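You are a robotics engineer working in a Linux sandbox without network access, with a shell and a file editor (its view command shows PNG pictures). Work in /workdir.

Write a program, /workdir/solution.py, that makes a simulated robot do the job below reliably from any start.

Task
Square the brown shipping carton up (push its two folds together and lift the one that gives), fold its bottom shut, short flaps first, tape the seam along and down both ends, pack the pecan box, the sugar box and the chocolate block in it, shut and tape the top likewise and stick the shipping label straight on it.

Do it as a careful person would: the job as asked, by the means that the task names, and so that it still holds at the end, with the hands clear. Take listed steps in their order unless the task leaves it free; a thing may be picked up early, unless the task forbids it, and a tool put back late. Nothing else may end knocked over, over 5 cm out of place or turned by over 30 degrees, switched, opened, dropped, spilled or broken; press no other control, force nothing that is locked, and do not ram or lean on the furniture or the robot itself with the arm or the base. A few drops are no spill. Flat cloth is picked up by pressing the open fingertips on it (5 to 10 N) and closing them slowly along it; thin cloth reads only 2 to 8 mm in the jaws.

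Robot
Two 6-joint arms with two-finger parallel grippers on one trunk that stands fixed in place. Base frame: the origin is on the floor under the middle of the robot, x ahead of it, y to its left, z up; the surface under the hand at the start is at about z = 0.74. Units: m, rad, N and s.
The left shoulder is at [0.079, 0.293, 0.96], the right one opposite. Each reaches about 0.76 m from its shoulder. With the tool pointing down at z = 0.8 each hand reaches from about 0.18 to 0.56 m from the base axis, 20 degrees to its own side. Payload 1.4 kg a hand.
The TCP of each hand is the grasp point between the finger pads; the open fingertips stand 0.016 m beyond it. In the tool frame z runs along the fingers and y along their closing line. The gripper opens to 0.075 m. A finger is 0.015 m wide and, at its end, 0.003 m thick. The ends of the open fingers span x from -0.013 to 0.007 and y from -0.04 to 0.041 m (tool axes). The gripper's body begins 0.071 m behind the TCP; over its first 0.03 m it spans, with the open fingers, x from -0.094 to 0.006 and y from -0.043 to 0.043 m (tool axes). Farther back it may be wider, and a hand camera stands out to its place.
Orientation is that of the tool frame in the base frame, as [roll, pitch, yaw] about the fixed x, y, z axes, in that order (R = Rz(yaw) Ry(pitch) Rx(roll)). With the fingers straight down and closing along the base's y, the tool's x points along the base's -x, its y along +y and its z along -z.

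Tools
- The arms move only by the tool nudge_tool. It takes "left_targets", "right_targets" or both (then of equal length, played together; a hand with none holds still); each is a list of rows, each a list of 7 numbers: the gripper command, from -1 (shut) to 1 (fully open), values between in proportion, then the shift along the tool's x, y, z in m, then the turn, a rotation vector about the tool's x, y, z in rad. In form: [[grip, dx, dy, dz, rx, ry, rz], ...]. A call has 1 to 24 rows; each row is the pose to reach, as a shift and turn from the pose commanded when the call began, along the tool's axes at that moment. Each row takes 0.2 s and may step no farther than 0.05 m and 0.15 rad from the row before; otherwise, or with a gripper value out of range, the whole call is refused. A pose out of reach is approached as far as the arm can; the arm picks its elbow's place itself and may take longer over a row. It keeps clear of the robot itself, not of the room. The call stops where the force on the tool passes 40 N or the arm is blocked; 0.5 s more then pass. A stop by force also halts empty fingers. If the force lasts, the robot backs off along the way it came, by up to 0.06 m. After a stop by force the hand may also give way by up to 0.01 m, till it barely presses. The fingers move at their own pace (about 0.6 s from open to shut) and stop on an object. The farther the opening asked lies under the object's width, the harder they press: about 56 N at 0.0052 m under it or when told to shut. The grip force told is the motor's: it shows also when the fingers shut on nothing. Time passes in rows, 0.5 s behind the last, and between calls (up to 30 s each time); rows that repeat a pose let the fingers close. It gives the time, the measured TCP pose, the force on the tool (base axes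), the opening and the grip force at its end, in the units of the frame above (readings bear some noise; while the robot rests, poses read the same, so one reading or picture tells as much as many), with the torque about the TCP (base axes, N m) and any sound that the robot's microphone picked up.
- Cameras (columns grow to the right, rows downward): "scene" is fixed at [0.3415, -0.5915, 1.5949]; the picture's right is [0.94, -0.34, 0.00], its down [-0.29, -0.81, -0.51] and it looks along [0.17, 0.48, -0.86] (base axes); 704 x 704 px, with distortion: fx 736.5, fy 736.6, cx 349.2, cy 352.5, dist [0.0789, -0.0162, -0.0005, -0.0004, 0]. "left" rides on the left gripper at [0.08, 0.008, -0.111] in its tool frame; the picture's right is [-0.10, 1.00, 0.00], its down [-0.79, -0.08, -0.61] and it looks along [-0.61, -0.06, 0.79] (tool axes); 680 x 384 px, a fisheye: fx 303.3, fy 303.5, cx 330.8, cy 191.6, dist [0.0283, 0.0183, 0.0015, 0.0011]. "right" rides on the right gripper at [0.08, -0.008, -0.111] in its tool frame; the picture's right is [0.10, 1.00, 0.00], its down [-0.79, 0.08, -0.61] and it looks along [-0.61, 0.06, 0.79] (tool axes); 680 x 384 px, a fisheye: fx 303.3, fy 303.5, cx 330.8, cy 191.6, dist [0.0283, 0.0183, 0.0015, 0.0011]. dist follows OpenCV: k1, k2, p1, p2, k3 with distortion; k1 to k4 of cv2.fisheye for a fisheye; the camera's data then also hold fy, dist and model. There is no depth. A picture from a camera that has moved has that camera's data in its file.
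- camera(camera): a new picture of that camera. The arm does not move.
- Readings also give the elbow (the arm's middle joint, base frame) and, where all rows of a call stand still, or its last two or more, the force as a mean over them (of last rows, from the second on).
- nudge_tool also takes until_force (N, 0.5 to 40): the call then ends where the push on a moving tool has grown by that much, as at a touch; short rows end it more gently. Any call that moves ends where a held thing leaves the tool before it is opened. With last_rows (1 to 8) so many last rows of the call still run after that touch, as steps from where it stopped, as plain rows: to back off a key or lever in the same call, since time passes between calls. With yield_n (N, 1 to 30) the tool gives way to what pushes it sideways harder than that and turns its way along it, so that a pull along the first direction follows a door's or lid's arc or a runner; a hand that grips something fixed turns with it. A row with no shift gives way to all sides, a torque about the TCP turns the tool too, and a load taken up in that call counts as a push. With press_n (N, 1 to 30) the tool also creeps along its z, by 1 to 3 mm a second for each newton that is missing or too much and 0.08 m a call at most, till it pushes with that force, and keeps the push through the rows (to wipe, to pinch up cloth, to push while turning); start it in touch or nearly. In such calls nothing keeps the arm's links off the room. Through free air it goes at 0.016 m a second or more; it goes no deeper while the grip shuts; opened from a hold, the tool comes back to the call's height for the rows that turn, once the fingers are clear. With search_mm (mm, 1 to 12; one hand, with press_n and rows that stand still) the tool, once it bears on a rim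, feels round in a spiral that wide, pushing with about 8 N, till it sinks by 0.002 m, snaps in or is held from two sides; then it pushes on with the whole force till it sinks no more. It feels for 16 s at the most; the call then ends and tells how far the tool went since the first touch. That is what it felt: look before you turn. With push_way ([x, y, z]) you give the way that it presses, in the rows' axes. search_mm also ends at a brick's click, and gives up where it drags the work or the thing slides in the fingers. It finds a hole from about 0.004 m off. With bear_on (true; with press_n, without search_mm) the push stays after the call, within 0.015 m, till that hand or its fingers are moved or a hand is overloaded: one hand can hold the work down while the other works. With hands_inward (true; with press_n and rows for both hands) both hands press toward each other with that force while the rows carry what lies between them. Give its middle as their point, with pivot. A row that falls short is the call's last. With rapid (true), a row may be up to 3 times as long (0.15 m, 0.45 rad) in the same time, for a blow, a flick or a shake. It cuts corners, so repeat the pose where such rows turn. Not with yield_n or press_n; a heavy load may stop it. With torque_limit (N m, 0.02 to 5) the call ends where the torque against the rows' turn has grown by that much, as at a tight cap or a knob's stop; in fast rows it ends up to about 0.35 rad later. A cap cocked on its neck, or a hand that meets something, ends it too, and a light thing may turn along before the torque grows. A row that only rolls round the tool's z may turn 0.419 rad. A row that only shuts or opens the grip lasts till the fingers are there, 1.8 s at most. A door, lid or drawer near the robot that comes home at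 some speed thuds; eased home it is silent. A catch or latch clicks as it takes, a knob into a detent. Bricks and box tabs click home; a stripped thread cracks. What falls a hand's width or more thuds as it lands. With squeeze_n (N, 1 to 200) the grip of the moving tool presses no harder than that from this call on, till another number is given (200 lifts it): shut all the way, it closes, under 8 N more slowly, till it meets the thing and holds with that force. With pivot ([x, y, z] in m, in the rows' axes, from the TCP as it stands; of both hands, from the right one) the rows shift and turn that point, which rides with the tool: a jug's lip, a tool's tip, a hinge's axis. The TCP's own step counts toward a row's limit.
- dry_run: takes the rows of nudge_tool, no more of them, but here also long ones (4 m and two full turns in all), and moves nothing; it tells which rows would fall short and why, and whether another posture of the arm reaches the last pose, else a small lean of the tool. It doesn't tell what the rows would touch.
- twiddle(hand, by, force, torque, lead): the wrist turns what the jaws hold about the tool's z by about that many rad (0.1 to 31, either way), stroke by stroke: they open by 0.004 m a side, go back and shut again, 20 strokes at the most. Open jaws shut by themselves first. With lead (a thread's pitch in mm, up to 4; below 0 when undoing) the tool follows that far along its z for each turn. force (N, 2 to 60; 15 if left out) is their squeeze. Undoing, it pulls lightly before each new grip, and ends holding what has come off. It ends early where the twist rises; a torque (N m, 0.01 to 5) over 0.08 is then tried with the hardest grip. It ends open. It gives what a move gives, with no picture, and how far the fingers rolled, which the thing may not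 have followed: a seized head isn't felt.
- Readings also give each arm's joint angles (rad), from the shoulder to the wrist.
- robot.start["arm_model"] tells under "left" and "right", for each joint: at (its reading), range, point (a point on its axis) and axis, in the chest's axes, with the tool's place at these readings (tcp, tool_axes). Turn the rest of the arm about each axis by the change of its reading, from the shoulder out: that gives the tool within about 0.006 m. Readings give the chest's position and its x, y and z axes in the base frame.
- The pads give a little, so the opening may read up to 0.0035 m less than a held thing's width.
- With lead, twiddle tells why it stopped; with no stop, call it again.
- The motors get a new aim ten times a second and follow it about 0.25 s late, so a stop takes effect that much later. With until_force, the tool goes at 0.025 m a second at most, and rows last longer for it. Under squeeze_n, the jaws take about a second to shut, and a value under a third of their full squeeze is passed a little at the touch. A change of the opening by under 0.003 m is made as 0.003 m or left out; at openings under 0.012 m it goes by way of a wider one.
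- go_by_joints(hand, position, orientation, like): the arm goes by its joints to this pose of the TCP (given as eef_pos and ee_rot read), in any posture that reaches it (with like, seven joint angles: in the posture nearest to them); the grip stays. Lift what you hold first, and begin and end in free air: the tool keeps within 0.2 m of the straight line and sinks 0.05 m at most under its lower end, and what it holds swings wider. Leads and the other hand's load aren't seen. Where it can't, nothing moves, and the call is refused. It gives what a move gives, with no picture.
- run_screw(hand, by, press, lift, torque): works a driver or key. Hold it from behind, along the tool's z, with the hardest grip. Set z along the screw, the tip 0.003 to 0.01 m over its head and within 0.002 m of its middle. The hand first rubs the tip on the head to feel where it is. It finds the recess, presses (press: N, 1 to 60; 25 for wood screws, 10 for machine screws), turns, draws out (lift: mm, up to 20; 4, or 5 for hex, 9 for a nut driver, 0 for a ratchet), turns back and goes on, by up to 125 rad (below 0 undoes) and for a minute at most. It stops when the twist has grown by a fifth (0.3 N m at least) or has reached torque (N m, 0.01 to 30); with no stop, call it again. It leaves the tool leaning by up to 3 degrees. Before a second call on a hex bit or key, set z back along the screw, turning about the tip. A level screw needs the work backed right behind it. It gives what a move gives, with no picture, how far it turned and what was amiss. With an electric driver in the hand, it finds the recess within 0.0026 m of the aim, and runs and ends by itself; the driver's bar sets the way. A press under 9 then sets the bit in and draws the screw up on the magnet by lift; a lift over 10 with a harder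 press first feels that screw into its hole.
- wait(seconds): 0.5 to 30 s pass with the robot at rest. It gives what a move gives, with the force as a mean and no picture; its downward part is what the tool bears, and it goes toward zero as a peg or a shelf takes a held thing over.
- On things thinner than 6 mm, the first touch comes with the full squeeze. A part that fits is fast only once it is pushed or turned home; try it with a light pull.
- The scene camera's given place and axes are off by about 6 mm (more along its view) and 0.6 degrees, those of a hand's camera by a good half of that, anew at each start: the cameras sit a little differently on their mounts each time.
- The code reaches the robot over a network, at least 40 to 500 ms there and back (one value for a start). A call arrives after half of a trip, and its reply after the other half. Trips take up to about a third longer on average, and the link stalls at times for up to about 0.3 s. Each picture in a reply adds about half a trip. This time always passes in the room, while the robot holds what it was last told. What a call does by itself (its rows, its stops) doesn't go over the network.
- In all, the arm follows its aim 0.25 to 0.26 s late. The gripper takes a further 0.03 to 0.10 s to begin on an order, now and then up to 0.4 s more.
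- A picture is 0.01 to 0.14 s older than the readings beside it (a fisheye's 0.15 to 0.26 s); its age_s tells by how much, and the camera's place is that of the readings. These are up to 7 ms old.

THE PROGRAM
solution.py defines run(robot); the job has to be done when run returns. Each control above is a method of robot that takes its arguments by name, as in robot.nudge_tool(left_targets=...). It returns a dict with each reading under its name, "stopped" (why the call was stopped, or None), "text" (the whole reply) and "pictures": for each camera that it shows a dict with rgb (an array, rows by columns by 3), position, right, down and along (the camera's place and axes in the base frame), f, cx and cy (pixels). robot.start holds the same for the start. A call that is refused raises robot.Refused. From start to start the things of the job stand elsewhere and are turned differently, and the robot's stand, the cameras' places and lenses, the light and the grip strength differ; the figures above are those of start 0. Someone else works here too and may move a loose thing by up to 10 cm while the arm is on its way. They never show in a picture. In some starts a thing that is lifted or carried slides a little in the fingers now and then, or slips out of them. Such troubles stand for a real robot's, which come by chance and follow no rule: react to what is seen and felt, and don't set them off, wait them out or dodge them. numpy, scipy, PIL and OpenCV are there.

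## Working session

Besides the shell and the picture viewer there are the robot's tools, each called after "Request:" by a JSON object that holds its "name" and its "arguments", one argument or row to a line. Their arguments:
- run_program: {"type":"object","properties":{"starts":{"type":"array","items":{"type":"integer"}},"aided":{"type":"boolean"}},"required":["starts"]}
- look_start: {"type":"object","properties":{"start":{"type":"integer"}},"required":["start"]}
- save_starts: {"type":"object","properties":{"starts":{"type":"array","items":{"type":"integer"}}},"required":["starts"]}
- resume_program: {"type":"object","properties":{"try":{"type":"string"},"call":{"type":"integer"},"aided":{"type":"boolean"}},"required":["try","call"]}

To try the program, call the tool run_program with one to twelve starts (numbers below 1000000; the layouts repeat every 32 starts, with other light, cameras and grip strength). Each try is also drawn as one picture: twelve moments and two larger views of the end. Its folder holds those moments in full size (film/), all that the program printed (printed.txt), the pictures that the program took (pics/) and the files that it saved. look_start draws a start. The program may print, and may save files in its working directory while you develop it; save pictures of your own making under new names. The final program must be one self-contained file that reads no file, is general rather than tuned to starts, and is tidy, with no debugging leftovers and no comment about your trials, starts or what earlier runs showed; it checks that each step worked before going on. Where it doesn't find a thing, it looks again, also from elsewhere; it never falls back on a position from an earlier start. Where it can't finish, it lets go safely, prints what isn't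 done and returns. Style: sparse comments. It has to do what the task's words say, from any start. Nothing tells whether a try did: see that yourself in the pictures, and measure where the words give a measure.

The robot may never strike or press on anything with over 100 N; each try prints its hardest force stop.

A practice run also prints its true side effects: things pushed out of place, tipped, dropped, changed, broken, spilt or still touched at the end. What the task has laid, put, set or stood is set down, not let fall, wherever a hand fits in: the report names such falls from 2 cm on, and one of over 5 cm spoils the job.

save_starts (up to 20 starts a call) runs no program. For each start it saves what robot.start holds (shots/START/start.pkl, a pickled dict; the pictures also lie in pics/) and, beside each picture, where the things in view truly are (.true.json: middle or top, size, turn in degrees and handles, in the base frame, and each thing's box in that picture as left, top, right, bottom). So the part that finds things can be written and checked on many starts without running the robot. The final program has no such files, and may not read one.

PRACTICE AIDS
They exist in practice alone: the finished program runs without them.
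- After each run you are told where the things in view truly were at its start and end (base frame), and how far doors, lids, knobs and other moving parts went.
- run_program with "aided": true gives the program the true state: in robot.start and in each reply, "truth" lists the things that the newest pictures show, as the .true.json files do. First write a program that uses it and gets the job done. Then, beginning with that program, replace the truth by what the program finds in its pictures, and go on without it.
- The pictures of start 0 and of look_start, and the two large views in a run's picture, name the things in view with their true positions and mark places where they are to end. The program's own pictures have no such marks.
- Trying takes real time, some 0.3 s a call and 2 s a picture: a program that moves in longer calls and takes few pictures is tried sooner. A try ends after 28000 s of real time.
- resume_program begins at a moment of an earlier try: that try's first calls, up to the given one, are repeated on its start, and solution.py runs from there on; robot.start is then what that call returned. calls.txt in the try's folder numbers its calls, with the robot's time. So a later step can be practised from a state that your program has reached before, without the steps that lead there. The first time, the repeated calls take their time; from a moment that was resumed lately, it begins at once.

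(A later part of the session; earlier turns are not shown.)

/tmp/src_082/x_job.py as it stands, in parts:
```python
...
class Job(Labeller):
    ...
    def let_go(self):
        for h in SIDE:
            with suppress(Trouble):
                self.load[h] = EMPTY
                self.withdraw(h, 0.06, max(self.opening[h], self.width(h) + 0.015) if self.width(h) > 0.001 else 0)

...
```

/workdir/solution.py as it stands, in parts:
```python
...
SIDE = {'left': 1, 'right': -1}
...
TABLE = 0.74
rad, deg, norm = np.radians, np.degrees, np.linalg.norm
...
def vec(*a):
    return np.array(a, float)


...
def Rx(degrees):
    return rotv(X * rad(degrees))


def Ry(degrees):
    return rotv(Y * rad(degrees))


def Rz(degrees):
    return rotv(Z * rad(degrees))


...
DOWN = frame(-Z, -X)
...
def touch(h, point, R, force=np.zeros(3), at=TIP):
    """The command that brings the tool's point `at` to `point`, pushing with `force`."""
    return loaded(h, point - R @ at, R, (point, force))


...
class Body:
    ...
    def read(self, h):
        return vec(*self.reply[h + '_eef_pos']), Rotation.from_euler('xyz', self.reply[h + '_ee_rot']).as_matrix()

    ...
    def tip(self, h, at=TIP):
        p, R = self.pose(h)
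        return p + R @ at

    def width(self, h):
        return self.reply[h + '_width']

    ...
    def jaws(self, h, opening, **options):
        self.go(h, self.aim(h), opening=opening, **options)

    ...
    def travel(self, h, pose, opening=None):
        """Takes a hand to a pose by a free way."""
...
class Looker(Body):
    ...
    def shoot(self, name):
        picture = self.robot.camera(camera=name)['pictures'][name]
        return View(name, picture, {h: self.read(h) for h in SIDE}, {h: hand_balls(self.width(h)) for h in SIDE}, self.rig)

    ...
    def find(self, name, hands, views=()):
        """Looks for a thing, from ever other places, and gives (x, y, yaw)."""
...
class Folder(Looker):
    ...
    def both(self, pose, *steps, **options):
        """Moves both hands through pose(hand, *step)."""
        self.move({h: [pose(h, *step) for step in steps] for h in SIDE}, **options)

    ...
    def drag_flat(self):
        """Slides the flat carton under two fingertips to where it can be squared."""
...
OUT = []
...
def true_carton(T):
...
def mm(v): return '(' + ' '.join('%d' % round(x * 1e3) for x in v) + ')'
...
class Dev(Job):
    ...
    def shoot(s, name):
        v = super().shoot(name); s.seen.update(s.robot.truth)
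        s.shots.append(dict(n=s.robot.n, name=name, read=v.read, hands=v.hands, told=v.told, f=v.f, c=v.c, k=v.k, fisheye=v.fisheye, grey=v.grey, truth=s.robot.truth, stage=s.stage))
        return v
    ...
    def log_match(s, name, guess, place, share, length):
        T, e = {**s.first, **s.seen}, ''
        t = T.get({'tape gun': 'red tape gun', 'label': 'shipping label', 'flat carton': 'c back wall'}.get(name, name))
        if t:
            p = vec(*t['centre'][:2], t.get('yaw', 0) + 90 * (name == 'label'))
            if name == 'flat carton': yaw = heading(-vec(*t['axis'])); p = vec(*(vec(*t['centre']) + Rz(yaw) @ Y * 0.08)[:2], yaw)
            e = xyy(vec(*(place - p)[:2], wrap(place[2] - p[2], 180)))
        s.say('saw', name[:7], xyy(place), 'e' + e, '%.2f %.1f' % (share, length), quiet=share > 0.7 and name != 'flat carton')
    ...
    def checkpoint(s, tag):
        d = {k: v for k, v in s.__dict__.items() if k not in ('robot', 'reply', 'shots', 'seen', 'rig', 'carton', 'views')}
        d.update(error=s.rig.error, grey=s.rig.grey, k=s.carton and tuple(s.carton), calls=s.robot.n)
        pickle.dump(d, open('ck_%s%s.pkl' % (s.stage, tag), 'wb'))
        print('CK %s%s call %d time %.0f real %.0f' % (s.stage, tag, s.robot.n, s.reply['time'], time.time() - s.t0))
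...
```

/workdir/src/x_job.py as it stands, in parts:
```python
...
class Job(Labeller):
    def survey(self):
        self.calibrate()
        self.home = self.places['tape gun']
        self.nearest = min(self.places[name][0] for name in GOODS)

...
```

```bash
cd /workdir; ls runs/084_start3; ls -t dev | head -20; cat dev/b3.py; cat dev/b2.py | head -40
```

```text
calls.txt
film
film.png
pics
printed.txt
shots.pkl
solution.py
sim.py
hooks.py
ed.py
jumps.py
b4.py
b3.py
b2.py
b1.py
lib.py
pic.py
all.sh
layouts.pkl
build.py
e28.py
gz.py
e27.py
e26.py
e25.py
plan.py
pk.py
def BODY(job):
    job.expect(job.carton._replace(upper=AJAR)); job.stage = 10
    job.see_carton(job.carton); self = job
    k, wall, top = self.carton, (1, 0, 1), (1, 1, 0)
    grip = self.take_gun(lambda grip: Stroke(self, k, grip).pose(-END - 0.025, 0.02, 85))
    self.travel('left', span(k, 0, 0.03, 0, 0.065), 0.075)
    self.go('left', span(k, 0, 0.03, 0, 0.03), span(k, 0, 0.03, 15), step=0.008)
    stroke = Stroke(self, k, grip)
    for u, z in ((-END - 0.025, 0.02), (-END - 0.02, -0.06), (-END - 0.015, -0.064)):
        stroke.to(u, z, 85); self.peek_gun(k, 'left')
    for z0 in (-0.064, -0.04):
        self.heard = ''
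        for z, force, up in ((z0, 2, 0), (z0, 6, 0), (z0 + 0.012, 6, 0.7), (-0.015, 6, 0.7)):
            stroke.to(-END, z, 85, force, up, wall); self.say(z, force, self.heard, '%.4f' % self.width('right')); self.peek_gun(k)
        if self.heard: break
        stroke.to(-END - 0.02, -0.015, 85); stroke.to(-END - 0.02, -0.04, 85)
def lab(job, tag, cams=('scene', 'right')):
    for c in cams: job.shoot(c)
    t, K = job.seen.get('shipping label'), true_carton(job.seen); k = job.carton
    if t and K:
        u = K[1][:, 0] * np.sign(K[1][:, 0] @ k.u); kt = k._replace(c=K[0], R=frame(Z, cross(u, Z)))
        t = 'L', mm(kt.R.T @ (vec(*t['centre']) - kt.at(0, 0, 0))), 'y%d t%d' % (wrap(t['yaw'] - heading(kt.v), 180), t['tilt']), t['foot_top_z'], mm(K[0])
    job.say(tag, 'tip', mm(k.R.T @ (job.tip('left') - k.at(0, 0, 0))), 'w %.4f' % job.width('left'), *(t or ()), job.reply.get('heard') or '')
def BODY(job):
    job.expect(job.carton._replace(upper=AJAR)); job.stage = 10
    job.see_carton(job.carton); job.seal(); job.checkpoint('sealed'); job.stage = 11
    k, p = job.carton, job.places['label']
    job.travel('left', job.vantage('left', vec(p[0], p[1], FEEDER_TOP), 0.25, 1), 0.075); v = job.shoot('left')
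    p = job.match('label', [v], p)
    g = (30, 0, -1)
    job.travel('left', at_feeder(p, g, 0.04, 0.006), 0.032)
    job.settle('left', at_feeder(p, g, 0, -0.001))
    job.jaws('left', 0, squeeze_n=200)
    job.go('left', *(at_feeder(p, g, out, up) for out, up in ((0.005, 0.01), (0.015, 0.03), (0.04, 0.05), (0.05, 0.11))), step=0.012)
    job.load['left'] = balls([0, 0, 0.02], [0, 0.03, 0.1], 4, 0.04)
    job.travel('left', over_top(k, g, 0.1, -0.03))
    job.travel('right', job.vantage('right', k.at(LABEL_V, 0, 0.02), 0.28, 2), 0.075)
    job.load['left'] = EMPTY
    lab(job, 'hover')
    for up, out in ((0.075, -0.03), (0.06, -0.026), (0.045, -0.014), (0.03, -0.006), (0.015, -0.001), (0.004, 0)):
        job.go('left', over_top(k, g, up, out), step=0.006); lab(job, 'lay %s' % up, ('right',))
    job.travel('right', dab(k, -0.035, 0, 0.04), 0)
    job.go('right', dab(k, -0.035), dab(k, -0.035, 5), step=0.008); lab(job, 'pressed')
    job.go('right', dab(k, 0.005, 5), step=0.008); lab(job, 'wiped')
    job.go('left', over_top(k, g, 0.009, 0), opening=0.012); lab(job, 'opened')
    job.go('left', over_top(k, g, 0.009, 0.03), step=0.006); lab(job, 'out')
    job.go('left', over_top(k, g, 0.05, 0.08)); lab(job, 'away')
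    job.go('right', dab(k, 0.06, 5), dab(k, 0.06, 0, 0.04), step=0.008)
    job.watch(k.at(0, 0, 0), far=0.3); lab(job, 'end', ('scene', 'left', 'right'))
```

```bash
cd /workdir; grep -n "^def ft" -A32 runs/084_start3/solution.py | cut -c1-230
```

```text
2031:def ft(h, place, point, tilt, force):
2032-    G = Rz(place[2]); return touch(h, vec(*place[:2], TABLE) + G @ point, G @ Rx(-SIDE[h] * tilt) @ Ry(-10) @ DOWN, G @ force)
2033-def sq(place, angle, force, off, up, tl, tr, down=2):
2034-    (A, C) = folds(angle); d, rise = unit(A - C), np.interp(angle, [0, 11], [0, -0.008])
2035-    return {'left': ft('left', place, A + vec(0, 0.006 + off, up - 0.0055), tl, vec(0, -force * d[1], -min(force, down))),
2036-            'right': ft('right', place, C + vec(0, -off, up + rise), tr, force * d)}
2037-def BODY(job):
2038-    job.survey(); job.stage = 1; p0 = job.drag_flat()
2039-    for tl, tr in ((25, 7), (25, 18), (25, 30), (15, 18), (33, 18), (7, 30)):
2040-        place = job.find('flat carton', SIDE, [job.shoot(c) for c in ('scene', 'left', 'right')])
2041-        hands = lambda h, a, f, off=0, up=0: sq(place, a, f, off, up, tl, tr)[h]
2042-        res = []
2043-        try:
2044-            for h in SIDE: job.travel(h, hands(h, 0, 0, 0.012, 0.05), 0)
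2045-            job.both(hands, (0, 0, 0.012), (0, 0, 0.012))
2046-            job.both(hands, (0, 3), step=0.008)
2047-            for f in (8, 13, 17, 20):
2048-                job.both(hands, (11, f))
2049-                if f < 10: continue
2050-                job.shoot('scene'); k = true_carton(job.seen)
2051-                res.append('%.1f/%d,%d' % (k[2] if k else -1, job.tip('left')[2] * 1e3 - 740, job.tip('right')[2] * 1e3 - 740))
2052-                if k and k[2] > 11: break
2053-            job.both(hands, (11, 6), (0, 0), (0, 0, 0.012), (0, 0, 0.012, 0.05))
2054-        except Trouble as t: res.append(str(t)[:40]); job.let_go()
2055-        OUT.append(' '.join(map(str, (tl, tr, xyy(place), *res))))
```

```bash
cd /workdir; ls runs/086_start3/pics | sed -n 1,200p | grep -v json | tr '\n' ' ' | cut -c1-900; cat dev/pic.py; cat src/e_look.py
```

```text
000_left.png 000_right.png 000_scene.png 004_scene.png 005_left.png 006_right.png 008_left.png 011_left.png 013_left.png 016_left.png 018_left.png 021_left.png 023_left.png 026_left.png 029_right.png 032_right.png 034_right.png 037_right.png 039_right.png 042_right.png 044_right.png 047_right.png 052_scene.png 053_left.png 054_right.png 060_scene.png 061_left.png 062_right.png 070_scene.png 071_left.png 072_right.png 076_scene.png 077_left.png 078_right.png 108_scene.png 109_left.png 110_right.png 121_scene.png 122_left.png 123_right.png 126_scene.png 127_left.png 128_right.png 135_scene.png 136_left.png 137_right.png 140_scene.png 141_left.png 142_right.png 156_scene.png 157_left.png 158_right.png 169_scene.png 170_left.png 171_right.png 174_scene.png 175_left.png 176_right.png 189_scene.png 190_left.png 191_right.png 202_scene.png 203_left.png 204_right.png 207_scene.png 208_left.png 2
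"""pic.py run cols width call[l|r|s][@x0,y0,x1,y1] ... : montage of the pictures at or just before these calls"""
exec(open('/workdir/dev/lib.py').read())
S,_=shots(sys.argv[1]); ims=[]
if len(sys.argv)==2: print(' '.join('%d%s'%(s.n,s.name[0]) for s in S))
for a in sys.argv[4:]:
    a,*crop=a.split('@'); s=min((s for s in S if s.name[0]==a[-1]),key=lambda s:abs(s.n-int(a[:-1]))); im=np.array(Image.open(s.f).convert('RGB'))
    if crop: x0,y0,x1,y1=map(int,crop[0].split(',')); im=im[y0:y1,x0:x1].copy()
    w=int(sys.argv[3]); im=cv2.resize(im,(w,w*im.shape[0]//im.shape[1]),interpolation=cv2.INTER_CUBIC if w>im.shape[1] else cv2.INTER_AREA)
    cv2.putText(im,'%d%s'%(s.n,s.name[0]),(3,14),0,0.5,(255,255,0)); ims.append(im)
if ims: save(ims,int(sys.argv[2]))
# ---------------------------------------------------------------- looking

EYE = vec(0.08, 0, -0.111)
WHERE = {'flat carton': ((0.45, 0, 0), (0.2, 0.22, 60)), 'leaflet': ((0.72, 0, 0), (0.2, 0.3, 35)),
         'label': ((0.57, 0.3, 0), (0.22, 0.25, 60)), 'tape gun': ((0.5, -0.3, 0), (0.25, 0.32, 180)),
         'pecan box': ((0.43, 0.2, 0), (0.27, 0.38, 100)), 'chocolate block': ((0.43, 0.2, 0), (0.27, 0.38, 100)),
         'sugar box': ((0.43, -0.2, 0), (0.27, 0.38, 100))}
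SIDES = (65, 35), (25, 45), (95, 30), (0, 60)
ROUND_TRIP = (70, 35, 0.5, 0), (70, 35, 0.42, -50), (20, 50, 0.34, -50), (20, 50, 0.34, 0), (45, 35, 0.42, 50), (70, 50, 0.34, 50)


def around(h, target, bearing, rise, far, spin=0):
    """The pose in which the hand's camera has the target in the free half of its picture."""
    d = Rz(-SIDE[h] * bearing) @ Ry(rise) @ X
    R = frame(d, -Z) @ Rz(SIDE[h] * spin) @ Ry(25.6)
    return target - far * d - R @ EYE, R


class Looker(Body):
    """Finds the things with the cameras."""

    def __init__(self, robot):
        super().__init__(robot)
        self.places, self.carton, self.views = {}, None, []

    def shoot(self, name):
        picture = self.robot.camera(camera=name)['pictures'][name]
        return View(name, picture, {h: self.read(h) for h in SIDE}, {h: hand_balls(self.width(h)) for h in SIDE}, self.rig)

    def vantage(self, h, target, far, side):
        """A pose within reach that shows the target, as nearly as may be from this (bearing, rise)."""
        want = vec(*side, far * 300)
        options = itertools.product(range(-45, 121, 15), (20, 35, 45, 60, 75), far * vec(0.7, 0.85, 1, 1.2) * 300)
        room = self.room(h)
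        for bearing, rise, reach in sorted(options, key=lambda option: norm((option - want) * (0.6, 1, 1))):
            pose = around(h, target, bearing, rise, reach / 300)
            q, spare = ik(h, *pose)
            if spare > 0.15 and room(q) > 0.04:
                return pose
        raise Trouble(f'the {h} hand has no place to look from')

    def watch(self, target, hands=SIDE, far=0.45, attempt=0):
        for h in sorted(hands, key=lambda h: -SIDE[h] * self.pose(h)[0][1], reverse=True):
            self.travel(h, self.vantage(h, target, far, SIDES[attempt % 4]))
        self.views = [self.shoot(name) for name in ('scene', *hands)]
        return self.views

    def note(self, name, place):
        self.places[name], self.world[name] = place, stood(KINDS[name].solid, place)

    def match(self, name, views, guess):
        """The thing's place if the views show it near the guess."""
        place, share, length = fit(views, on_table(KINDS[name].edges), guess, vec(0.02, 0.02, 12), self.boxes(name, 'table', 'unknown'),
                                   (16, 10, 6, 4, 3), 0.008)
        self.log_match(name, guess, place, share, length)  # DEV
        if share > {'leaflet': 0.4, 'tape gun': 0.5}.get(name, 0.6) and share * length > 0.12:
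            self.note(name, place)
            return place
        return None

    def seek(self, name, views):
        if name in self.places and (place := self.match(name, views, self.places[name])) is not None:
            return place
        guess = search(views, KINDS[name].patches, *WHERE[name])
        return next((p for turn in (0, 30, -30) if (p := self.match(name, views, guess + turn * Z)) is not None), None)

    def still_there(self, name, *cameras):
        place = self.places[name]
        seen = self.match(name, [self.shoot(camera) for camera in cameras], place)
        return seen is not None and norm((seen - place) * (1, 1, 0.001)) < 0.02

    def find(self, name, hands, views=()):
        """Looks for a thing, from ever other places, and gives (x, y, yaw)."""
        for attempt in range(-bool(views), 4):
            if attempt >= 0:
                about = self.places[name] if name in self.places and attempt < 2 else WHERE[name][0]
                views = self.watch(vec(*about[:2], TABLE + 0.03), hands, 0.45 if len(hands) > 1 else 0.36, attempt)
            place = self.seek(name, views)
            if place is not None:
                return place
        raise Trouble(f'the {name} is not to be seen')

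    def calibrate(self):
        """Looks at the flat carton from many postures, and learns from that what the readings are off by."""
        self.world['unknown'] = [box([0.5, 0, TABLE], [0.5, 1.1, 0.16]), box([0.75, 0, 0.87], [0.2, 0.7, 0.27])]
        middle, kind = vec(0.44, 0, TABLE + 0.02), KINDS['flat carton']
        for h in SIDE:
            self.travel(h, around(h, middle, *ROUND_TRIP[0]), 0.075)
        for _ in range(3):
            views = [self.shoot(name) for name in ('scene', *SIDE)]
            for h, s in SIDE.items():
                low = [(vec(x, s * y, z), Rz(-s * yaw) @ Ry(-pitch) @ DOWN)
                       for x, y, z, yaw, pitch in ((0.42, 0.15, 0.88, 0, 20), (0.45, 0.05, 0.89, 75, 15), (0.38, 0.1, 0.9, 30, 45))]
                for pose in [around(h, middle, *view) for view in ROUND_TRIP[1:]] + low:
                    self.travel(h, pose)
                    views.append(self.shoot(h))
                self.travel(h, around(h, middle, *ROUND_TRIP[0]))
            guess = search(views[:3], kind.patches, *WHERE['flat carton'])
            place, share, _ = fit(views, on_table(kind.edges), guess, vec(0.05, 0.05, 10), reach=(40, 30, 20, 12, 6, 4, 3), rig=self.rig)
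            self.log_match('flat carton', guess, place, share, 0)  # DEV
            if share > 0.75:
                self.note('flat carton', place)
                for name in list(WHERE)[1:]:
                    self.find(name, ['left' if WHERE[name][0][1] > 0 else 'right'], views)
                del self.world['unknown']
                return
            self.rig.error[:] = 0
        raise Trouble('the flat carton is not to be seen')

    def expect(self, k):
        self.carton, self.world['carton'] = k, k.plates()

    def match_carton(self, views, k, skew=3.0, flaps=4.0, spread=(0.13, 0.13, 35)):
        """The carton that the views show near k, and the share of its outline that they bear out."""
        guess = k.place
        if spread:
            guess = search(views, {'card': k.put(vec(0, 0, 0)).plates()}, guess, spread, 500)

        def shaped(v):
            return k._replace(skew=v[3], upper=tuple(v[4:8])).put(v[:3])

        def shape(v):
            return {'warm': shaped(v)._replace(lower=tuple(v[8:])).plates()}

        doubt = np.r_[0.02, 0.02, 10, skew, np.broadcast_to(flaps, 4), [0.1 if angle else 4 for angle in k.lower]]
        values, share, length = fit(views, shape, np.r_[guess, k.skew, k.upper, k.lower], doubt, self.boxes('carton', 'table'), (20, 12, 8, 5, 3))
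        self.log_carton(guess, shaped(values), share, length)  # DEV
        return shaped(values), share * min(1, length / 0.3)

    def see_carton(self, *expected, enough=0.75, **doubts):
        """Looks at the carton, which is in one of these states."""
        for attempt in range(3):
            views, fits = self.watch(self.carton.c, attempt=attempt), []
            for k in expected:
                fits.append(self.match_carton(views, k, **doubts))
                if fits[-1][1] > enough:
                    break
            k, share = max(fits, key=lambda found: found[1])
            if share > 0.55:
                return self.expect(k)
        raise Trouble('the carton is not as expected')

    def approach(self, *stops):
        """Takes hands to the carton, each to (hand, pose, opening), and makes sure that it has not been moved meanwhile."""
        for stop in stops:
            self.travel(*stop)
        k, views = self.carton, [self.shoot(name) for name in ('scene', *SIDE)]
        seen, share = self.match_carton(views, k, spread=None)
        if share < 0.7:
            seen, share = self.match_carton(views, k)
        if share > 0.6 and norm((seen.place - k.place) * (1, 1, 0.002)) > 0.022:
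            self.expect(seen)
            raise Trouble('the carton has been moved')

    @contextmanager
    def handling(self, *outcomes, **doubts):
        """Looks afterwards which of these states the carton is in, whether or not the handling went through."""
        try:
            yield
            self.expect(outcomes[0])
        except Trouble as trouble:
            print(trouble)
            self.failed('handling', trouble)  # DEV
            self.let_go()
            self.world['carton'] = self.world['carton'] + outcomes[0].plates()
            doubts['enough'] = 1
        self.see_carton(*outcomes, **doubts)
```

```bash
cd /workdir; cat > dev/b5.py <<'EOF'
def edge(h, place, point, tilt, gap, force, pitch=14, face=False):
    G = Rz(place[2]); at = vec(0, -SIDE[h] * 0.003, 0.008) if face else vec(0.007, -SIDE[h] * (gap / 2 + 0.003), 0.016)
    return touch(h, vec(*place[:2], TABLE) + G @ point, G @ Rx(-SIDE[h] * tilt) @ Ry(-pitch) @ DOWN, G @ force, at)
def BODY(job):
    job.survey(); job.stage = 1; place = job.drag_flat(); job.checkpoint('flat')
    configs = [(gl, gr) for gr in (16, 0, 12, 20) for gl in (3, 0, 6)]
    r = int(abs(job.first['c back wall']['centre'][0]) * 1e4) % 12; configs = configs[r:] + configs[:r]
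    for gl, gr in configs:
        place = job.find('flat carton', SIDE, [job.shoot(c) for c in ('scene', 'left', 'right')])
        def hands(h, f, lift=0, down=4, off=0, up=0):
            if h == 'left': return edge(h, place, vec(0, 0.191 + off, (6 + gl) * 0.00042 + up - 0.002), 25, gl / 1e3, vec(0, -f, -down * (up == 0)))
            z = (6 + gr) * 0.00042 - 0.002 if gr else 0.008
            return edge(h, place, vec(0, -0.191 - off, z + lift + up), 25 if gr else 10, gr / 1e3, vec(0, f, -down * (lift == 0) * (up == 0) - f * lift / 0.38), 12, not gr)
        res = '-'
        try:
            for h, g in zip(SIDE, (gl, gr)): job.travel(h, hands(h, 0, 0, 0, 0.016, 0.04)); job.jaws(h, 0.02); job.jaws(h, g / 1e3)
            job.both(hands, (0, 0, 0, 0.016, 0.001), (0, 0, 4, 0.016))
            job.both(hands, (2, 0, 4), (8, 0, 4), step=0.008)
            for f in (11, 14, 17, 21, 25, 30):
                job.both(hands, (f, 0.015))
                job.shoot('scene'); k = true_carton(job.seen); d = norm(job.tip('left') - job.tip('right')) * 1e3
                print(gl, gr, f, k and '%.1f' % k[2], '%d' % d, mm(job.tip('left')), mm(job.tip('right')), '%.4f %.4f' % (job.width('left'), job.width('right')))
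                if k and k[2] > 4: res = str(f); break
                if d < 360: res = 's%d' % f; break
            job.both(hands, (8, 0.015), (2, 0), (0, 0, 0, 0.016, 0.001), (0, 0, 0, 0.016, 0.04))
        except Trouble as t: res += '!'; print(t); job.let_go()
        OUT.append('%d/%d:%s' % (gl, gr, res))
    OUT[:] = [' '.join(OUT[-12:])]
EOF
python dev/build.py body=b5 loud=99 tail=300 && python -c "import ast;ast.parse(open('solution.py').read())"; cat dev/build.py; cat src/x_job.py
```

```text
"""build.py final | [last=N] [peek=1,2] [loud=1,2] [strict=0] [from=RUN:ck] [body=file] [tail=N]"""
import sys,glob,base64
src=''.join(open(f).read() for f in sorted(glob.glob('/workdir/src/[a-x]_*.py')))
if sys.argv[1:]==['final']:
    src=''.join(l for l in src.splitlines(True) if not l.rstrip().endswith('# DEV'))
else:
    o=dict(a.split('=') for a in sys.argv[1:]); st=''
    if 'from' in o:
        run,ck=o['from'].split(':'); st=base64.b64encode(open(glob.glob(f'/workdir/runs/{run}*')[0]+f'/ck_{ck}.pkl','rb').read()).decode()
        import pickle; print('resume',glob.glob(f'/workdir/runs/{run}*')[0],'call',pickle.loads(base64.b64decode(st))['calls'])
    src+=open('/workdir/dev/hooks.py').read()
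    src+=f"\nSTATE={st!r}\nLAST={o.get('last',99)}\nSTRICT={o.get('strict',1)}\nTAIL={o.get('tail',1500)}\nPEEK=lambda i:i in [{o.get('peek','')}]\nLOUD=lambda i:i in [{o.get('loud',o.get('peek',''))}]\nBODY=None\n"
    if 'body' in o: src+=open(f"/workdir/dev/{o['body']}.py").read()
compile(src,'s','exec'); open('/workdir/solution.py','w').write(src)
# ---------------------------------------------------------------- the job

class Job(Labeller):

    def survey(self):
        self.calibrate()
        self.home = self.places['tape gun']
        self.nearest = min(self.places[name][0] for name in GOODS)

    def steps(self):
        return [('find the things', self.survey),
                ('square the carton up', self.square),
                ('stand it bottom up', self.stand_up),
                ("fold the bottom's short flaps", self.fold_short),
                ('shut and tape the bottom', self.seal),
                ('turn the carton over', self.turn_over),
                *((f'pack the {name}', partial(self.pack, name)) for name in GOODS),
                ("fold the top's short flaps", self.fold_short),
                ('shut and tape the top', self.seal),
                ('stick the label on', self.label),
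                ('put the tape gun back', lambda: self.bring_gun(self.home))]

    def work(self):
        steps = self.steps()
        for i, (name, step) in enumerate(steps):
            if self.skip(i): continue  # DEV
            for _ in range(4):
                try:
                    step()
                    break
                except Trouble as trouble:
                    print(f'{name}: {trouble}')
                    self.failed(name, trouble)  # DEV
                    self.let_go()
            else:
                print('Not done:', '; '.join(name for name, _ in steps[i:]))
                return


def run(robot):
    return develop(robot)  # DEV
    Job(robot).work()
```

Request:
{"name": "run_program", "arguments": {
  "starts": [1,3,9,10,12,13],
  "aided": true
}}

```text
start 1: the program ran to its end; ended at 367 s after 299 calls; force stops 1, the hardest at 40 N; side effects: none; picture: runs/087_start1/film.png
truly, at the start (base frame, m): pecan box middle [0.453, 0.21, 0.762], turned -87.0 degrees; brown shipping carton inside top [0.425, 0.0, 0.823], turned -90.0 degrees; sugar box middle [0.365, -0.35, 0.762], turned -92.0 degrees; chocolate block middle [0.348, 0.23, 0.753], turned 180.0 degrees; shipping label middle [0.568, 0.21, 0.815], turned -90.0 degrees; brown shipping carton back bottom flap middle [0.379, -0.16, 0.751], turned to 0.0 degrees (shut 90.0, open 0.0); brown shipping carton front bottom flap middle [0.379, 0.0, 0.742], turned to 0.0 degrees (shut 90.0, open 0.0); brown shipping carton right bottom flap middle [0.383, -0.19, 0.745], turned to -0.0 degrees (shut 90.0, open 0.0); brown shipping carton left bottom flap middle [0.383, 0.03, 0.748], turned to 0.0 degrees (shut 90.0, open 0.0); brown shipping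 carton back wall middle [0.475, -0.16, 0.751], turned to 178.0 degrees (shut 90.0, open 0.0); brown shipping carton right wall middle [0.475, -0.19, 0.745], turned to 2.0 degrees (shut 90.0, open 0.0); brown shipping carton left wall middle [0.475, 0.03, 0.748], turned to 2.0 degrees (shut 90.0, open 0.0); brown shipping carton back top flap middle [0.571, -0.16, 0.751], turned to 0.0 degrees (shut 90.0, open 0.0); brown shipping carton front top flap middle [0.571, 0.0, 0.742], turned to 0.0 degrees (shut 90.0, open 0.0); brown shipping carton right top flap middle [0.567, -0.19, 0.745], turned to -0.0 degrees (shut 90.0, open 0.0); brown shipping carton left top flap middle [0.567, 0.03, 0.748], turned to 0.0 degrees (shut 90.0, open 0.0)
truly, at the end (base frame, m): brown shipping carton middle [0.38, 0.077, 0.742], turned -86.0 degrees; pecan box middle [0.458, 0.249, 0.762], turned -86.0 degrees; brown shipping carton inside top [0.331, 0.073, 0.823], turned -86.0 degrees; sugar box middle [0.365, -0.35, 0.762], turned -92.0 degrees; chocolate block middle [0.35, 0.252, 0.753], turned -171.0 degrees; shipping label middle [0.568, 0.21, 0.815], turned -90.0 degrees; brown shipping carton left wall middle [0.378, 0.107, 0.748], turned to 2.0 degrees (shut 90.0, open 0.0); brown shipping carton right wall middle [0.394, -0.113, 0.745], turned to 2.0 degrees (shut 90.0, open 0.0); brown shipping carton left bottom flap middle [0.286, 0.1, 0.748], turned to 0.0 degrees (shut 90.0, open 0.0); brown shipping carton right bottom flap middle [0.301, -0.12, 0.744], turned to -0.1 degrees (shut 90.0, open 0.0); brown shipping carton back wall middle [0.391, -0.083, 0.751], turned to 178.0 degrees (shut 90.0, open 0.0); brown shipping carton left top flap middle [0.47, 0.113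, 0.748], turned to 0.1 degrees (shut 90.0, open 0.0); brown shipping carton right top flap middle [0.486, -0.106, 0.744], turned to -0.1 degrees (shut 90.0, open 0.0); brown shipping carton front bottom flap middle [0.284, 0.07, 0.742], turned to 0.1 degrees (shut 90.0, open 0.0); brown shipping carton back bottom flap middle [0.295, -0.09, 0.751], turned to 0.1 degrees (shut 90.0, open 0.0); brown shipping carton back top flap middle [0.488, -0.076, 0.751], turned to 0.1 degrees (shut 90.0, open 0.0)
truly, parts that move: brown shipping carton back bottom flap turns from 90 (shut) to 0 (open) degrees: 0 at the start, 0 to 0.1 on the way, 0.1 at the end; brown shipping carton front bottom flap turns from 90 (shut) to 0 (open) degrees: 0 at the start, 0 to 0.1 on the way, 0.1 at the end; brown shipping carton right bottom flap turns from 90 (shut) to 0 (open) degrees: -0 at the start, -0.1 to -0 on the way, -0.1 at the end; brown shipping carton left bottom flap turns from 90 (shut) to 0 (open) degrees: 0 at the start, 0 to 0 on the way, 0 at the end; brown shipping carton back wall turns from 90 (shut) to 0 (open) degrees: 178 at the start, 170.9 to 178 on the way, 178 at the end; brown shipping carton right wall turns from 90 (shut) to 0 (open) degrees: 2 at the start, 2 to 9.1 on the way, 2 at the end; brown shipping carton left wall turns from 90 (shut) to 0 (open) degrees: 2 at the start, 2 to 9.2 on the way, 2 at the end; brown shipping carton back top flap turns from 90 (shut) to 0 (open) degrees: 0 at the start, 0 to 0.1 on the way, 0.1 at the end
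                                                                                                                                                                                                                                                                                                                                                                                                                                                                                                                                                                                                                                                                                                                                                                                                                                                                                                                                                                                                                                                                                                                                                                                                                                                                                                                                                                                                                                                                                                                                                                                                                                                                                                                                                                                                                                                                                                                                                                                                                                                                                                                                                                                                                                                                                                                                                                                                                                                                            
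0/20:21 6/20:s17 3/16:14 0/16:14 6/16:17 3/0:- 0/0:- 6/0:- 3/12:21 0/12:21 6/12:25 3/20:-!
calls 299 time 367 real 725

start 3: the program ran to its end; ended at 340 s after 282 calls; force stops 3, the hardest at 40 N; side effects: none; picture: runs/087_start3/film.png
truly, at the start (base frame, m): brown shipping carton middle [0.493, 0.048, 0.742], turned -87.0 degrees; pecan box middle [0.471, 0.261, 0.762], turned -88.0 degrees; brown shipping carton inside top [0.443, 0.045, 0.823], turned -87.0 degrees; sugar box middle [0.371, -0.305, 0.762], turned 99.0 degrees; chocolate block middle [0.356, 0.277, 0.753], turned 84.0 degrees; shipping label middle [0.606, 0.274, 0.815], turned -68.0 degrees; brown shipping carton left bottom flap middle [0.399, 0.073, 0.748], turned to 0.0 degrees (shut 90.0, open 0.0); brown shipping carton back bottom flap middle [0.406, -0.117, 0.751], turned to 0.0 degrees (shut 90.0, open 0.0); brown shipping carton front bottom flap middle [0.396, 0.043, 0.742], turned to 0.0 degrees (shut 90.0, open 0.0); brown shipping carton right bottom flap middle [0.411, -0.147, 0.745], turned to -0.0 degrees (shut 90.0, open 0.0); brown shipping carton left wall middle [0.491, 0.078, 0.748], turned to 2.0 degrees (shut 90.0, open 0.0); brown shipping carton back wall middle [0.502, -0.111, 0.751], turned to 178.0 degrees (shut 90.0, open 0.0); brown shipping carton right wall middle [0.504, -0.142, 0.745], turned to 2.0 degrees (shut 90.0, open 0.0); brown shipping carton left top flap middle [0.583, 0.084, 0.748], turned to 0.0 degrees (shut 90.0, open 0.0); label feeder middle [0.63, 0.283, 0.777], turned -68.0 degrees; brown shipping carton front top flap middle [0.589, 0.054, 0.742], turned to 0.0 degrees (shut 90.0, open 0.0)
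truly, at the end (base frame, m): brown shipping carton middle [0.394, 0.109, 0.742], turned -87.0 degrees; pecan box middle [0.523, 0.296, 0.762], turned -88.0 degrees; brown shipping carton inside top [0.345, 0.106, 0.823], turned -87.0 degrees; sugar box middle [0.371, -0.305, 0.762], turned 99.0 degrees; chocolate block middle [0.351, 0.279, 0.753], turned 82.0 degrees; shipping label middle [0.606, 0.274, 0.815], turned -68.0 degrees; brown shipping carton right wall middle [0.404, -0.081, 0.745], turned to 2.0 degrees (shut 90.0, open 0.0); brown shipping carton left wall middle [0.392, 0.139, 0.748], turned to 2.0 degrees (shut 90.0, open 0.0); brown shipping carton back wall middle [0.403, -0.051, 0.751], turned to 178.0 degrees (shut 90.0, open 0.0); brown shipping carton right bottom flap middle [0.312, -0.086, 0.745], turned to 0.0 degrees (shut 90.0, open 0.0); brown shipping carton left top flap middle [0.485, 0.144, 0.748], turned to 0.0 degrees (shut 90.0, open 0.0); brown shipping carton left bottom flap middle [0.3, 0.134, 0.748], turned to 0.0 degrees (shut 90.0, open 0.0); brown shipping carton back bottom flap middle [0.306, -0.056, 0.751], turned to 0.0 degrees (shut 90.0, open 0.0); brown shipping carton back top flap middle [0.499, -0.046, 0.751], turned to 0.0 degrees (shut 90.0, open 0.0); brown shipping carton front top flap middle [0.49, 0.114, 0.742], turned to 0.2 degrees (shut 90.0, open 0.0); brown shipping carton front bottom flap middle [0.298, 0.103, 0.742], turned to 0.1 degrees (shut 90.0, open 0.0)
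truly, parts that move: brown shipping carton left bottom flap turns from 90 (shut) to 0 (open) degrees: 0 at the start, 0 to 0 on the way, 0 at the end; brown shipping carton back bottom flap turns from 90 (shut) to 0 (open) degrees: 0 at the start, 0 to 0 on the way, 0 at the end; brown shipping carton front bottom flap turns from 90 (shut) to 0 (open) degrees: 0 at the start, 0 to 0.1 on the way, 0.1 at the end; brown shipping carton right bottom flap turns from 90 (shut) to 0 (open) degrees: -0 at the start, -0 to -0 on the way, 0 at the end; brown shipping carton left wall turns from 90 (shut) to 0 (open) degrees: 2 at the start, 2 to 6.8 on the way, 2 at the end; brown shipping carton back wall turns from 90 (shut) to 0 (open) degrees: 178 at the start, 173.2 to 178 on the way, 178 at the end; brown shipping carton right wall turns from 90 (shut) to 0 (open) degrees: 2 at the start, 2 to 6.8 on the way, 2 at the end; brown shipping carton left top flap turns from 90 (shut) to 0 (open) degrees: 0 at the start, 0 to 0 on the way, 0 at the end
                                                                                                                                                                                                                                                                                                                                                                                                                                                                                                                                                                                                                                                                                                                                                                                                                                                                                                                                                                                                                                                                                                                                                                                                                                                                                                                                                                                         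                                                                                                                                                                                                                                                                                                                                                                                                                                                                                                                                                                                                                                                                                                                                                                                                                                                                                                                                                                                                                                                                                  
0/0:s11 6/0:- 3/12:21 0/12:17 6/12:14 3/20:-! 0/20:-! 6/20:25 3/16:14 0/16:-! 6/16:14 3/0:-
calls 282 time 340 real 634

start 9: the program ran to its end; ended at 360 s after 263 calls; force stops 1, the hardest at 40 N; side effects: none; picture: runs/087_start9/film.png
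truly, at the start (base frame, m): brown shipping carton middle [0.425, 0.0, 0.742], turned -90.0 degrees; pecan box middle [0.367, 0.239, 0.762], turned -77.0 degrees; brown shipping carton inside top [0.375, 0.0, 0.823], turned -90.0 degrees; sugar box middle [0.315, -0.35, 0.762], turned -92.0 degrees; chocolate block middle [0.267, 0.226, 0.753], turned 104.0 degrees; shipping label middle [0.518, 0.21, 0.815], turned -90.0 degrees; brown shipping carton front bottom flap middle [0.329, 0.0, 0.742], turned to 0.0 degrees (shut 90.0, open 0.0); brown shipping carton left bottom flap middle [0.333, 0.03, 0.748], turned to 0.0 degrees (shut 90.0, open 0.0); brown shipping carton back bottom flap middle [0.329, -0.16, 0.751], turned to 0.0 degrees (shut 90.0, open 0.0); brown shipping carton left wall middle [0.425, 0.03, 0.748], turned to 2.0 degrees (shut 90.0, open 0.0); brown shipping carton back wall middle [0.425, -0.16, 0.751], turned to 178.0 degrees (shut 90.0, open 0.0); brown shipping carton left top flap middle [0.517, 0.03, 0.748], turned to 0.0 degrees (shut 90.0, open 0.0); brown shipping carton front top flap middle [0.521, 0.0, 0.742], turned to 0.0 degrees (shut 90.0, open 0.0); brown shipping carton back top flap middle [0.521, -0.16, 0.751], turned to 0.0 degrees (shut 90.0, open 0.0); label feeder middle [0.544, 0.21, 0.777], turned -90.0 degrees
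truly, at the end (base frame, m): brown shipping carton middle [0.369, 0.064, 0.742], turned -101.0 degrees; pecan box middle [0.368, 0.274, 0.762], turned -73.0 degrees; brown shipping carton inside top [0.321, 0.073, 0.823], turned -101.0 degrees; sugar box middle [0.315, -0.35, 0.762], turned -92.0 degrees; chocolate block middle [0.271, 0.242, 0.753], turned 102.0 degrees; shipping label middle [0.518, 0.21, 0.815], turned -90.0 degrees; brown shipping carton left wall middle [0.375, 0.094, 0.748], turned to 2.0 degrees (shut 90.0, open 0.0); brown shipping carton right wall middle [0.335, -0.123, 0.745], turned to 2.0 degrees (shut 90.0, open 0.0); brown shipping carton left top flap middle [0.466, 0.077, 0.748], turned to 0.4 degrees (shut 90.0, open 0.0); brown shipping carton left bottom flap middle [0.284, 0.111, 0.748], turned to 0.0 degrees (shut 90.0, open 0.0); brown shipping carton back wall middle [0.34, -0.093, 0.751], turned to 178.0 degrees (shut 90.0, open 0.0); label feeder middle [0.544, 0.21, 0.777], turned -90.0 degrees; brown shipping carton right top flap middle [0.425, -0.139, 0.745], turned to -0.0 degrees (shut 90.0, open 0.0); brown shipping carton right bottom flap middle [0.244, -0.105, 0.744], turned to -0.1 degrees (shut 90.0, open 0.0); brown shipping carton front top flap middle [0.464, 0.047, 0.742], turned to -0.0 degrees (shut 90.0, open 0.0); brown shipping carton front bottom flap middle [0.275, 0.082, 0.742], turned to 0.2 degrees (shut 90.0, open 0.0)
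truly, parts that move: brown shipping carton front bottom flap turns from 90 (shut) to 0 (open) degrees: 0 at the start, 0 to 0.2 on the way, 0.2 at the end; brown shipping carton left bottom flap turns from 90 (shut) to 0 (open) degrees: 0 at the start, -0.1 to 0 on the way, 0 at the end; brown shipping carton back bottom flap turns from 90 (shut) to 0 (open) degrees: 0 at the start, 0 to 0.1 on the way, 0.1 at the end; brown shipping carton left wall turns from 90 (shut) to 0 (open) degrees: 2 at the start, 2 to 7.1 on the way, 2 at the end; brown shipping carton back wall turns from 90 (shut) to 0 (open) degrees: 178 at the start, 172.9 to 178 on the way, 178 at the end; brown shipping carton left top flap turns from 90 (shut) to 0 (open) degrees: 0 at the start, -0.2 to 0.5 on the way, 0.4 at the end; brown shipping carton front top flap turns from 90 (shut) to 0 (open) degrees: 0 at the start, 0 to 0.2 on the way, -0 at the end; brown shipping carton back top flap turns from 90 (shut) to 0 (open) degrees: 0 at the start, 0 to 0.1 on the way, 0.1 at the end
                                                                                                                                                                                                                                                                                                                                                                                                                                                                                                                                                                                                                                                                                                                                                                                                                                                                                                                                                                                                                                                                                                                                                                                                                                                                                                                                                                         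                                                                                                                                                                                                                                                                                                                                                                                                                                                                                                                                                                                                                                                                                                                                                                                                                                                                                                                                                                                                                                                                                           
6/16:21 3/0:- 0/0:- 6/0:s14 3/12:s17 0/12:s11 6/12:s11 3/20:-! 0/20:s11 6/20:s11 3/16:s11 0/16:s11
calls 263 time 360 real 647

start 10: the program ran to its end; ended at 310 s after 296 calls; force stops 1, the hardest at 40 N; side effects: none; picture: runs/087_start10/film.png
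truly, at the start (base frame, m): brown shipping carton middle [0.402, 0.057, 0.742], turned -82.0 degrees; pecan box middle [0.449, 0.386, 0.762], turned -100.0 degrees; brown shipping carton inside top [0.353, 0.049, 0.823], turned -82.0 degrees; sugar box middle [0.401, -0.325, 0.762], turned -86.0 degrees; chocolate block middle [0.408, 0.248, 0.753], turned 94.0 degrees; shipping label middle [0.607, 0.24, 0.815], turned -110.0 degrees; brown shipping carton back bottom flap middle [0.33, -0.116, 0.751], turned to 0.0 degrees (shut 90.0, open 0.0); brown shipping carton front bottom flap middle [0.306, 0.043, 0.742], turned to 0.0 degrees (shut 90.0, open 0.0); brown shipping carton left bottom flap middle [0.306, 0.073, 0.748], turned to 0.0 degrees (shut 90.0, open 0.0); brown shipping carton right bottom flap middle [0.338, -0.145, 0.745], turned to -0.0 degrees (shut 90.0, open 0.0); brown shipping carton back wall middle [0.425, -0.102, 0.751], turned to 178.0 degrees (shut 90.0, open 0.0); brown shipping carton left wall middle [0.397, 0.086, 0.748], turned to 2.0 degrees (shut 90.0, open 0.0); brown shipping carton right wall middle [0.429, -0.132, 0.745], turned to 2.0 degrees (shut 90.0, open 0.0); brown shipping carton left top flap middle [0.489, 0.1, 0.748], turned to 0.0 degrees (shut 90.0, open 0.0); brown shipping carton back top flap middle [0.52, -0.088, 0.751], turned to 0.0 degrees (shut 90.0, open 0.0); brown shipping carton front top flap middle [0.497, 0.071, 0.742], turned to 0.0 degrees (shut 90.0, open 0.0)
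truly, at the end (base frame, m): brown shipping carton middle [0.41, 0.023, 0.742], turned -89.0 degrees; pecan box middle [0.449, 0.386, 0.762], turned -100.0 degrees; brown shipping carton inside top [0.36, 0.022, 0.823], turned -89.0 degrees; sugar box middle [0.401, -0.359, 0.762], turned -89.0 degrees; chocolate block middle [0.409, 0.266, 0.753], turned 96.0 degrees; shipping label middle [0.607, 0.24, 0.815], turned -110.0 degrees; brown shipping carton left wall middle [0.409, 0.053, 0.748], turned to 2.0 degrees (shut 90.0, open 0.0); brown shipping carton right wall middle [0.413, -0.167, 0.745], turned to 2.0 degrees (shut 90.0, open 0.0); brown shipping carton back wall middle [0.412, -0.137, 0.751], turned to 178.0 degrees (shut 90.0, open 0.0); brown shipping carton left top flap middle [0.502, 0.055, 0.749], turned to -0.2 degrees (shut 90.0, open 0.0); brown shipping carton right top flap middle [0.505, -0.166, 0.745], turned to -0.0 degrees (shut 90.0, open 0.0); brown shipping carton right bottom flap middle [0.32, -0.168, 0.745], turned to 0.0 degrees (shut 90.0, open 0.0); brown shipping carton left bottom flap middle [0.317, 0.052, 0.748], turned to 0.0 degrees (shut 90.0, open 0.0); brown shipping carton back top flap middle [0.508, -0.135, 0.751], turned to 0.1 degrees (shut 90.0, open 0.0); brown shipping carton back bottom flap middle [0.316, -0.138, 0.751], turned to 0.1 degrees (shut 90.0, open 0.0); brown shipping carton front top flap middle [0.506, 0.024, 0.742], turned to 0.5 degrees (shut 90.0, open 0.0)
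truly, parts that move: brown shipping carton back bottom flap turns from 90 (shut) to 0 (open) degrees: 0 at the start, 0 to 0.1 on the way, 0.1 at the end; brown shipping carton front bottom flap turns from 90 (shut) to 0 (open) degrees: 0 at the start, 0 to 0.3 on the way, 0.3 at the end; brown shipping carton left bottom flap turns from 90 (shut) to 0 (open) degrees: 0 at the start, 0 to 0 on the way, 0 at the end; brown shipping carton right bottom flap turns from 90 (shut) to 0 (open) degrees: -0 at the start, -0 to 0.1 on the way, 0 at the end; brown shipping carton back wall turns from 90 (shut) to 0 (open) degrees: 178 at the start, 171.3 to 178 on the way, 178 at the end; brown shipping carton left wall turns from 90 (shut) to 0 (open) degrees: 2 at the start, 2 to 8.7 on the way, 2 at the end; brown shipping carton right wall turns from 90 (shut) to 0 (open) degrees: 2 at the start, 2 to 8.7 on the way, 2 at the end; brown shipping carton left top flap turns from 90 (shut) to 0 (open) degrees: 0 at the start, -0.2 to 0 on the way, -0.2 at the end
                                                                                                                                                                                                                                                                                                                                                                                                                                                                                                                                                                                                                                                                                                                                                                                                                                                                                                                                                                                                                                                                                                                                                                                                                                                                                                                                                                              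                                                                                                                                                                                                                                                                                                                                                                                                                                                                                                                                                                                                                                                                                                                                                                                                                                                                                                                                                                                                                                                                                             
6/16:21 3/0:- 0/0:- 6/0:- 3/12:21 0/12:21 6/12:17 3/20:17 0/20:17 6/20:s11 3/16:-! 0/16:s21
calls 296 time 310 real 621

start 12: the program ran to its end; ended at 302 s after 297 calls; force stops 1, the hardest at 40 N; side effects: none; picture: runs/087_start12/film.png
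truly, at the start (base frame, m): brown shipping carton middle [0.485, 0.027, 0.742], turned -103.0 degrees; pecan box middle [0.489, 0.34, 0.762], turned -67.0 degrees; brown shipping carton inside top [0.437, 0.039, 0.823], turned -103.0 degrees; sugar box middle [0.389, -0.291, 0.762], turned -112.0 degrees; chocolate block middle [0.384, 0.326, 0.753], turned 99.0 degrees; shipping label middle [0.629, 0.371, 0.815], turned -121.0 degrees; brown shipping carton right bottom flap middle [0.352, -0.137, 0.745], turned to -0.0 degrees (shut 90.0, open 0.0); brown shipping carton back bottom flap middle [0.355, -0.107, 0.751], turned to 0.0 degrees (shut 90.0, open 0.0); brown shipping carton back wall middle [0.449, -0.128, 0.751], turned to 178.0 degrees (shut 90.0, open 0.0); red tape gun middle [0.615, -0.309, 0.769], turned 7.0 degrees; brown shipping carton back top flap middle [0.543, -0.15, 0.751], turned to 0.0 degrees (shut 90.0, open 0.0)
truly, at the end (base frame, m): brown shipping carton middle [0.415, 0.106, 0.742], turned -95.0 degrees; pecan box middle [0.489, 0.34, 0.762], turned -67.0 degrees; brown shipping carton inside top [0.366, 0.111, 0.823], turned -95.0 degrees; sugar box middle [0.39, -0.302, 0.762], turned -114.0 degrees; chocolate block middle [0.384, 0.326, 0.753], turned 99.0 degrees; shipping label middle [0.629, 0.371, 0.815], turned -121.0 degrees; brown shipping carton left wall middle [0.418, 0.136, 0.748], turned to 2.0 degrees (shut 90.0, open 0.0); brown shipping carton right wall middle [0.398, -0.083, 0.745], turned to 2.0 degrees (shut 90.0, open 0.0); brown shipping carton back wall middle [0.401, -0.053, 0.751], turned to 178.0 degrees (shut 90.0, open 0.0); brown shipping carton left top flap middle [0.51, 0.128, 0.748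], turned to 0.0 degrees (shut 90.0, open 0.0); brown shipping carton right bottom flap middle [0.306, -0.075, 0.745], turned to -0.0 degrees (shut 90.0, open 0.0); brown shipping carton left bottom flap middle [0.326, 0.145, 0.748], turned to 0.0 degrees (shut 90.0, open 0.0); brown shipping carton right top flap middle [0.49, -0.092, 0.745], turned to 0.0 degrees (shut 90.0, open 0.0); brown shipping carton front top flap middle [0.511, 0.097, 0.742], turned to 0.2 degrees (shut 90.0, open 0.0); brown shipping carton back bottom flap middle [0.305, -0.044, 0.751], turned to 0.0 degrees (shut 90.0, open 0.0); brown shipping carton back top flap middle [0.497, -0.062, 0.751], turned to 0.0 degrees (shut 90.0, open 0.0)
truly, parts that move: brown shipping carton right bottom flap turns from 90 (shut) to 0 (open) degrees: -0 at the start, -0 to -0 on the way, -0 at the end; brown shipping carton back bottom flap turns from 90 (shut) to 0 (open) degrees: 0 at the start, 0 to 0 on the way, 0 at the end; brown shipping carton back wall turns from 90 (shut) to 0 (open) degrees: 178 at the start, 172.3 to 178 on the way, 178 at the end; brown shipping carton back top flap turns from 90 (shut) to 0 (open) degrees: 0 at the start, 0 to 0 on the way, 0 at the end; brown shipping carton left bottom flap turns from 90 (shut) to 0 (open) degrees: 0 at the start, 0 to 0 on the way, 0 at the end; brown shipping carton front bottom flap turns from 90 (shut) to 0 (open) degrees: 0 at the start, 0 to 0.1 on the way, 0.1 at the end; brown shipping carton left wall turns from 90 (shut) to 0 (open) degrees: 2 at the start, 2 to 7.7 on the way, 2 at the end; brown shipping carton left top flap turns from 90 (shut) to 0 (open) degrees: 0 at the start, 0 to 0 on the way, 0 at the end
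                                                                                                                                                                                                                                                                                                                                                                                                                                                                                                                                                                                                                                                                                                                                                                                                                                                                                                                                                                                                                                                                                                                                                                                                                                                                                                                                                                                                                                                                                                                                                                                                                                                                                                                                                                                                                                                                                                                                                                                                                                                                                                                                                                                                                                                                                                                                                                                                                                                                             
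6/16:14 3/0:- 0/0:- 6/0:- 3/12:21 0/12:17 6/12:14 3/20:17 0/20:17 6/20:-! 3/16:17 0/16:30
calls 297 time 302 real 616

start 13: the program ran to its end; ended at 393 s after 290 calls; force stops 3, the hardest at 40 N; side effects: none; picture: runs/087_start13/film.png
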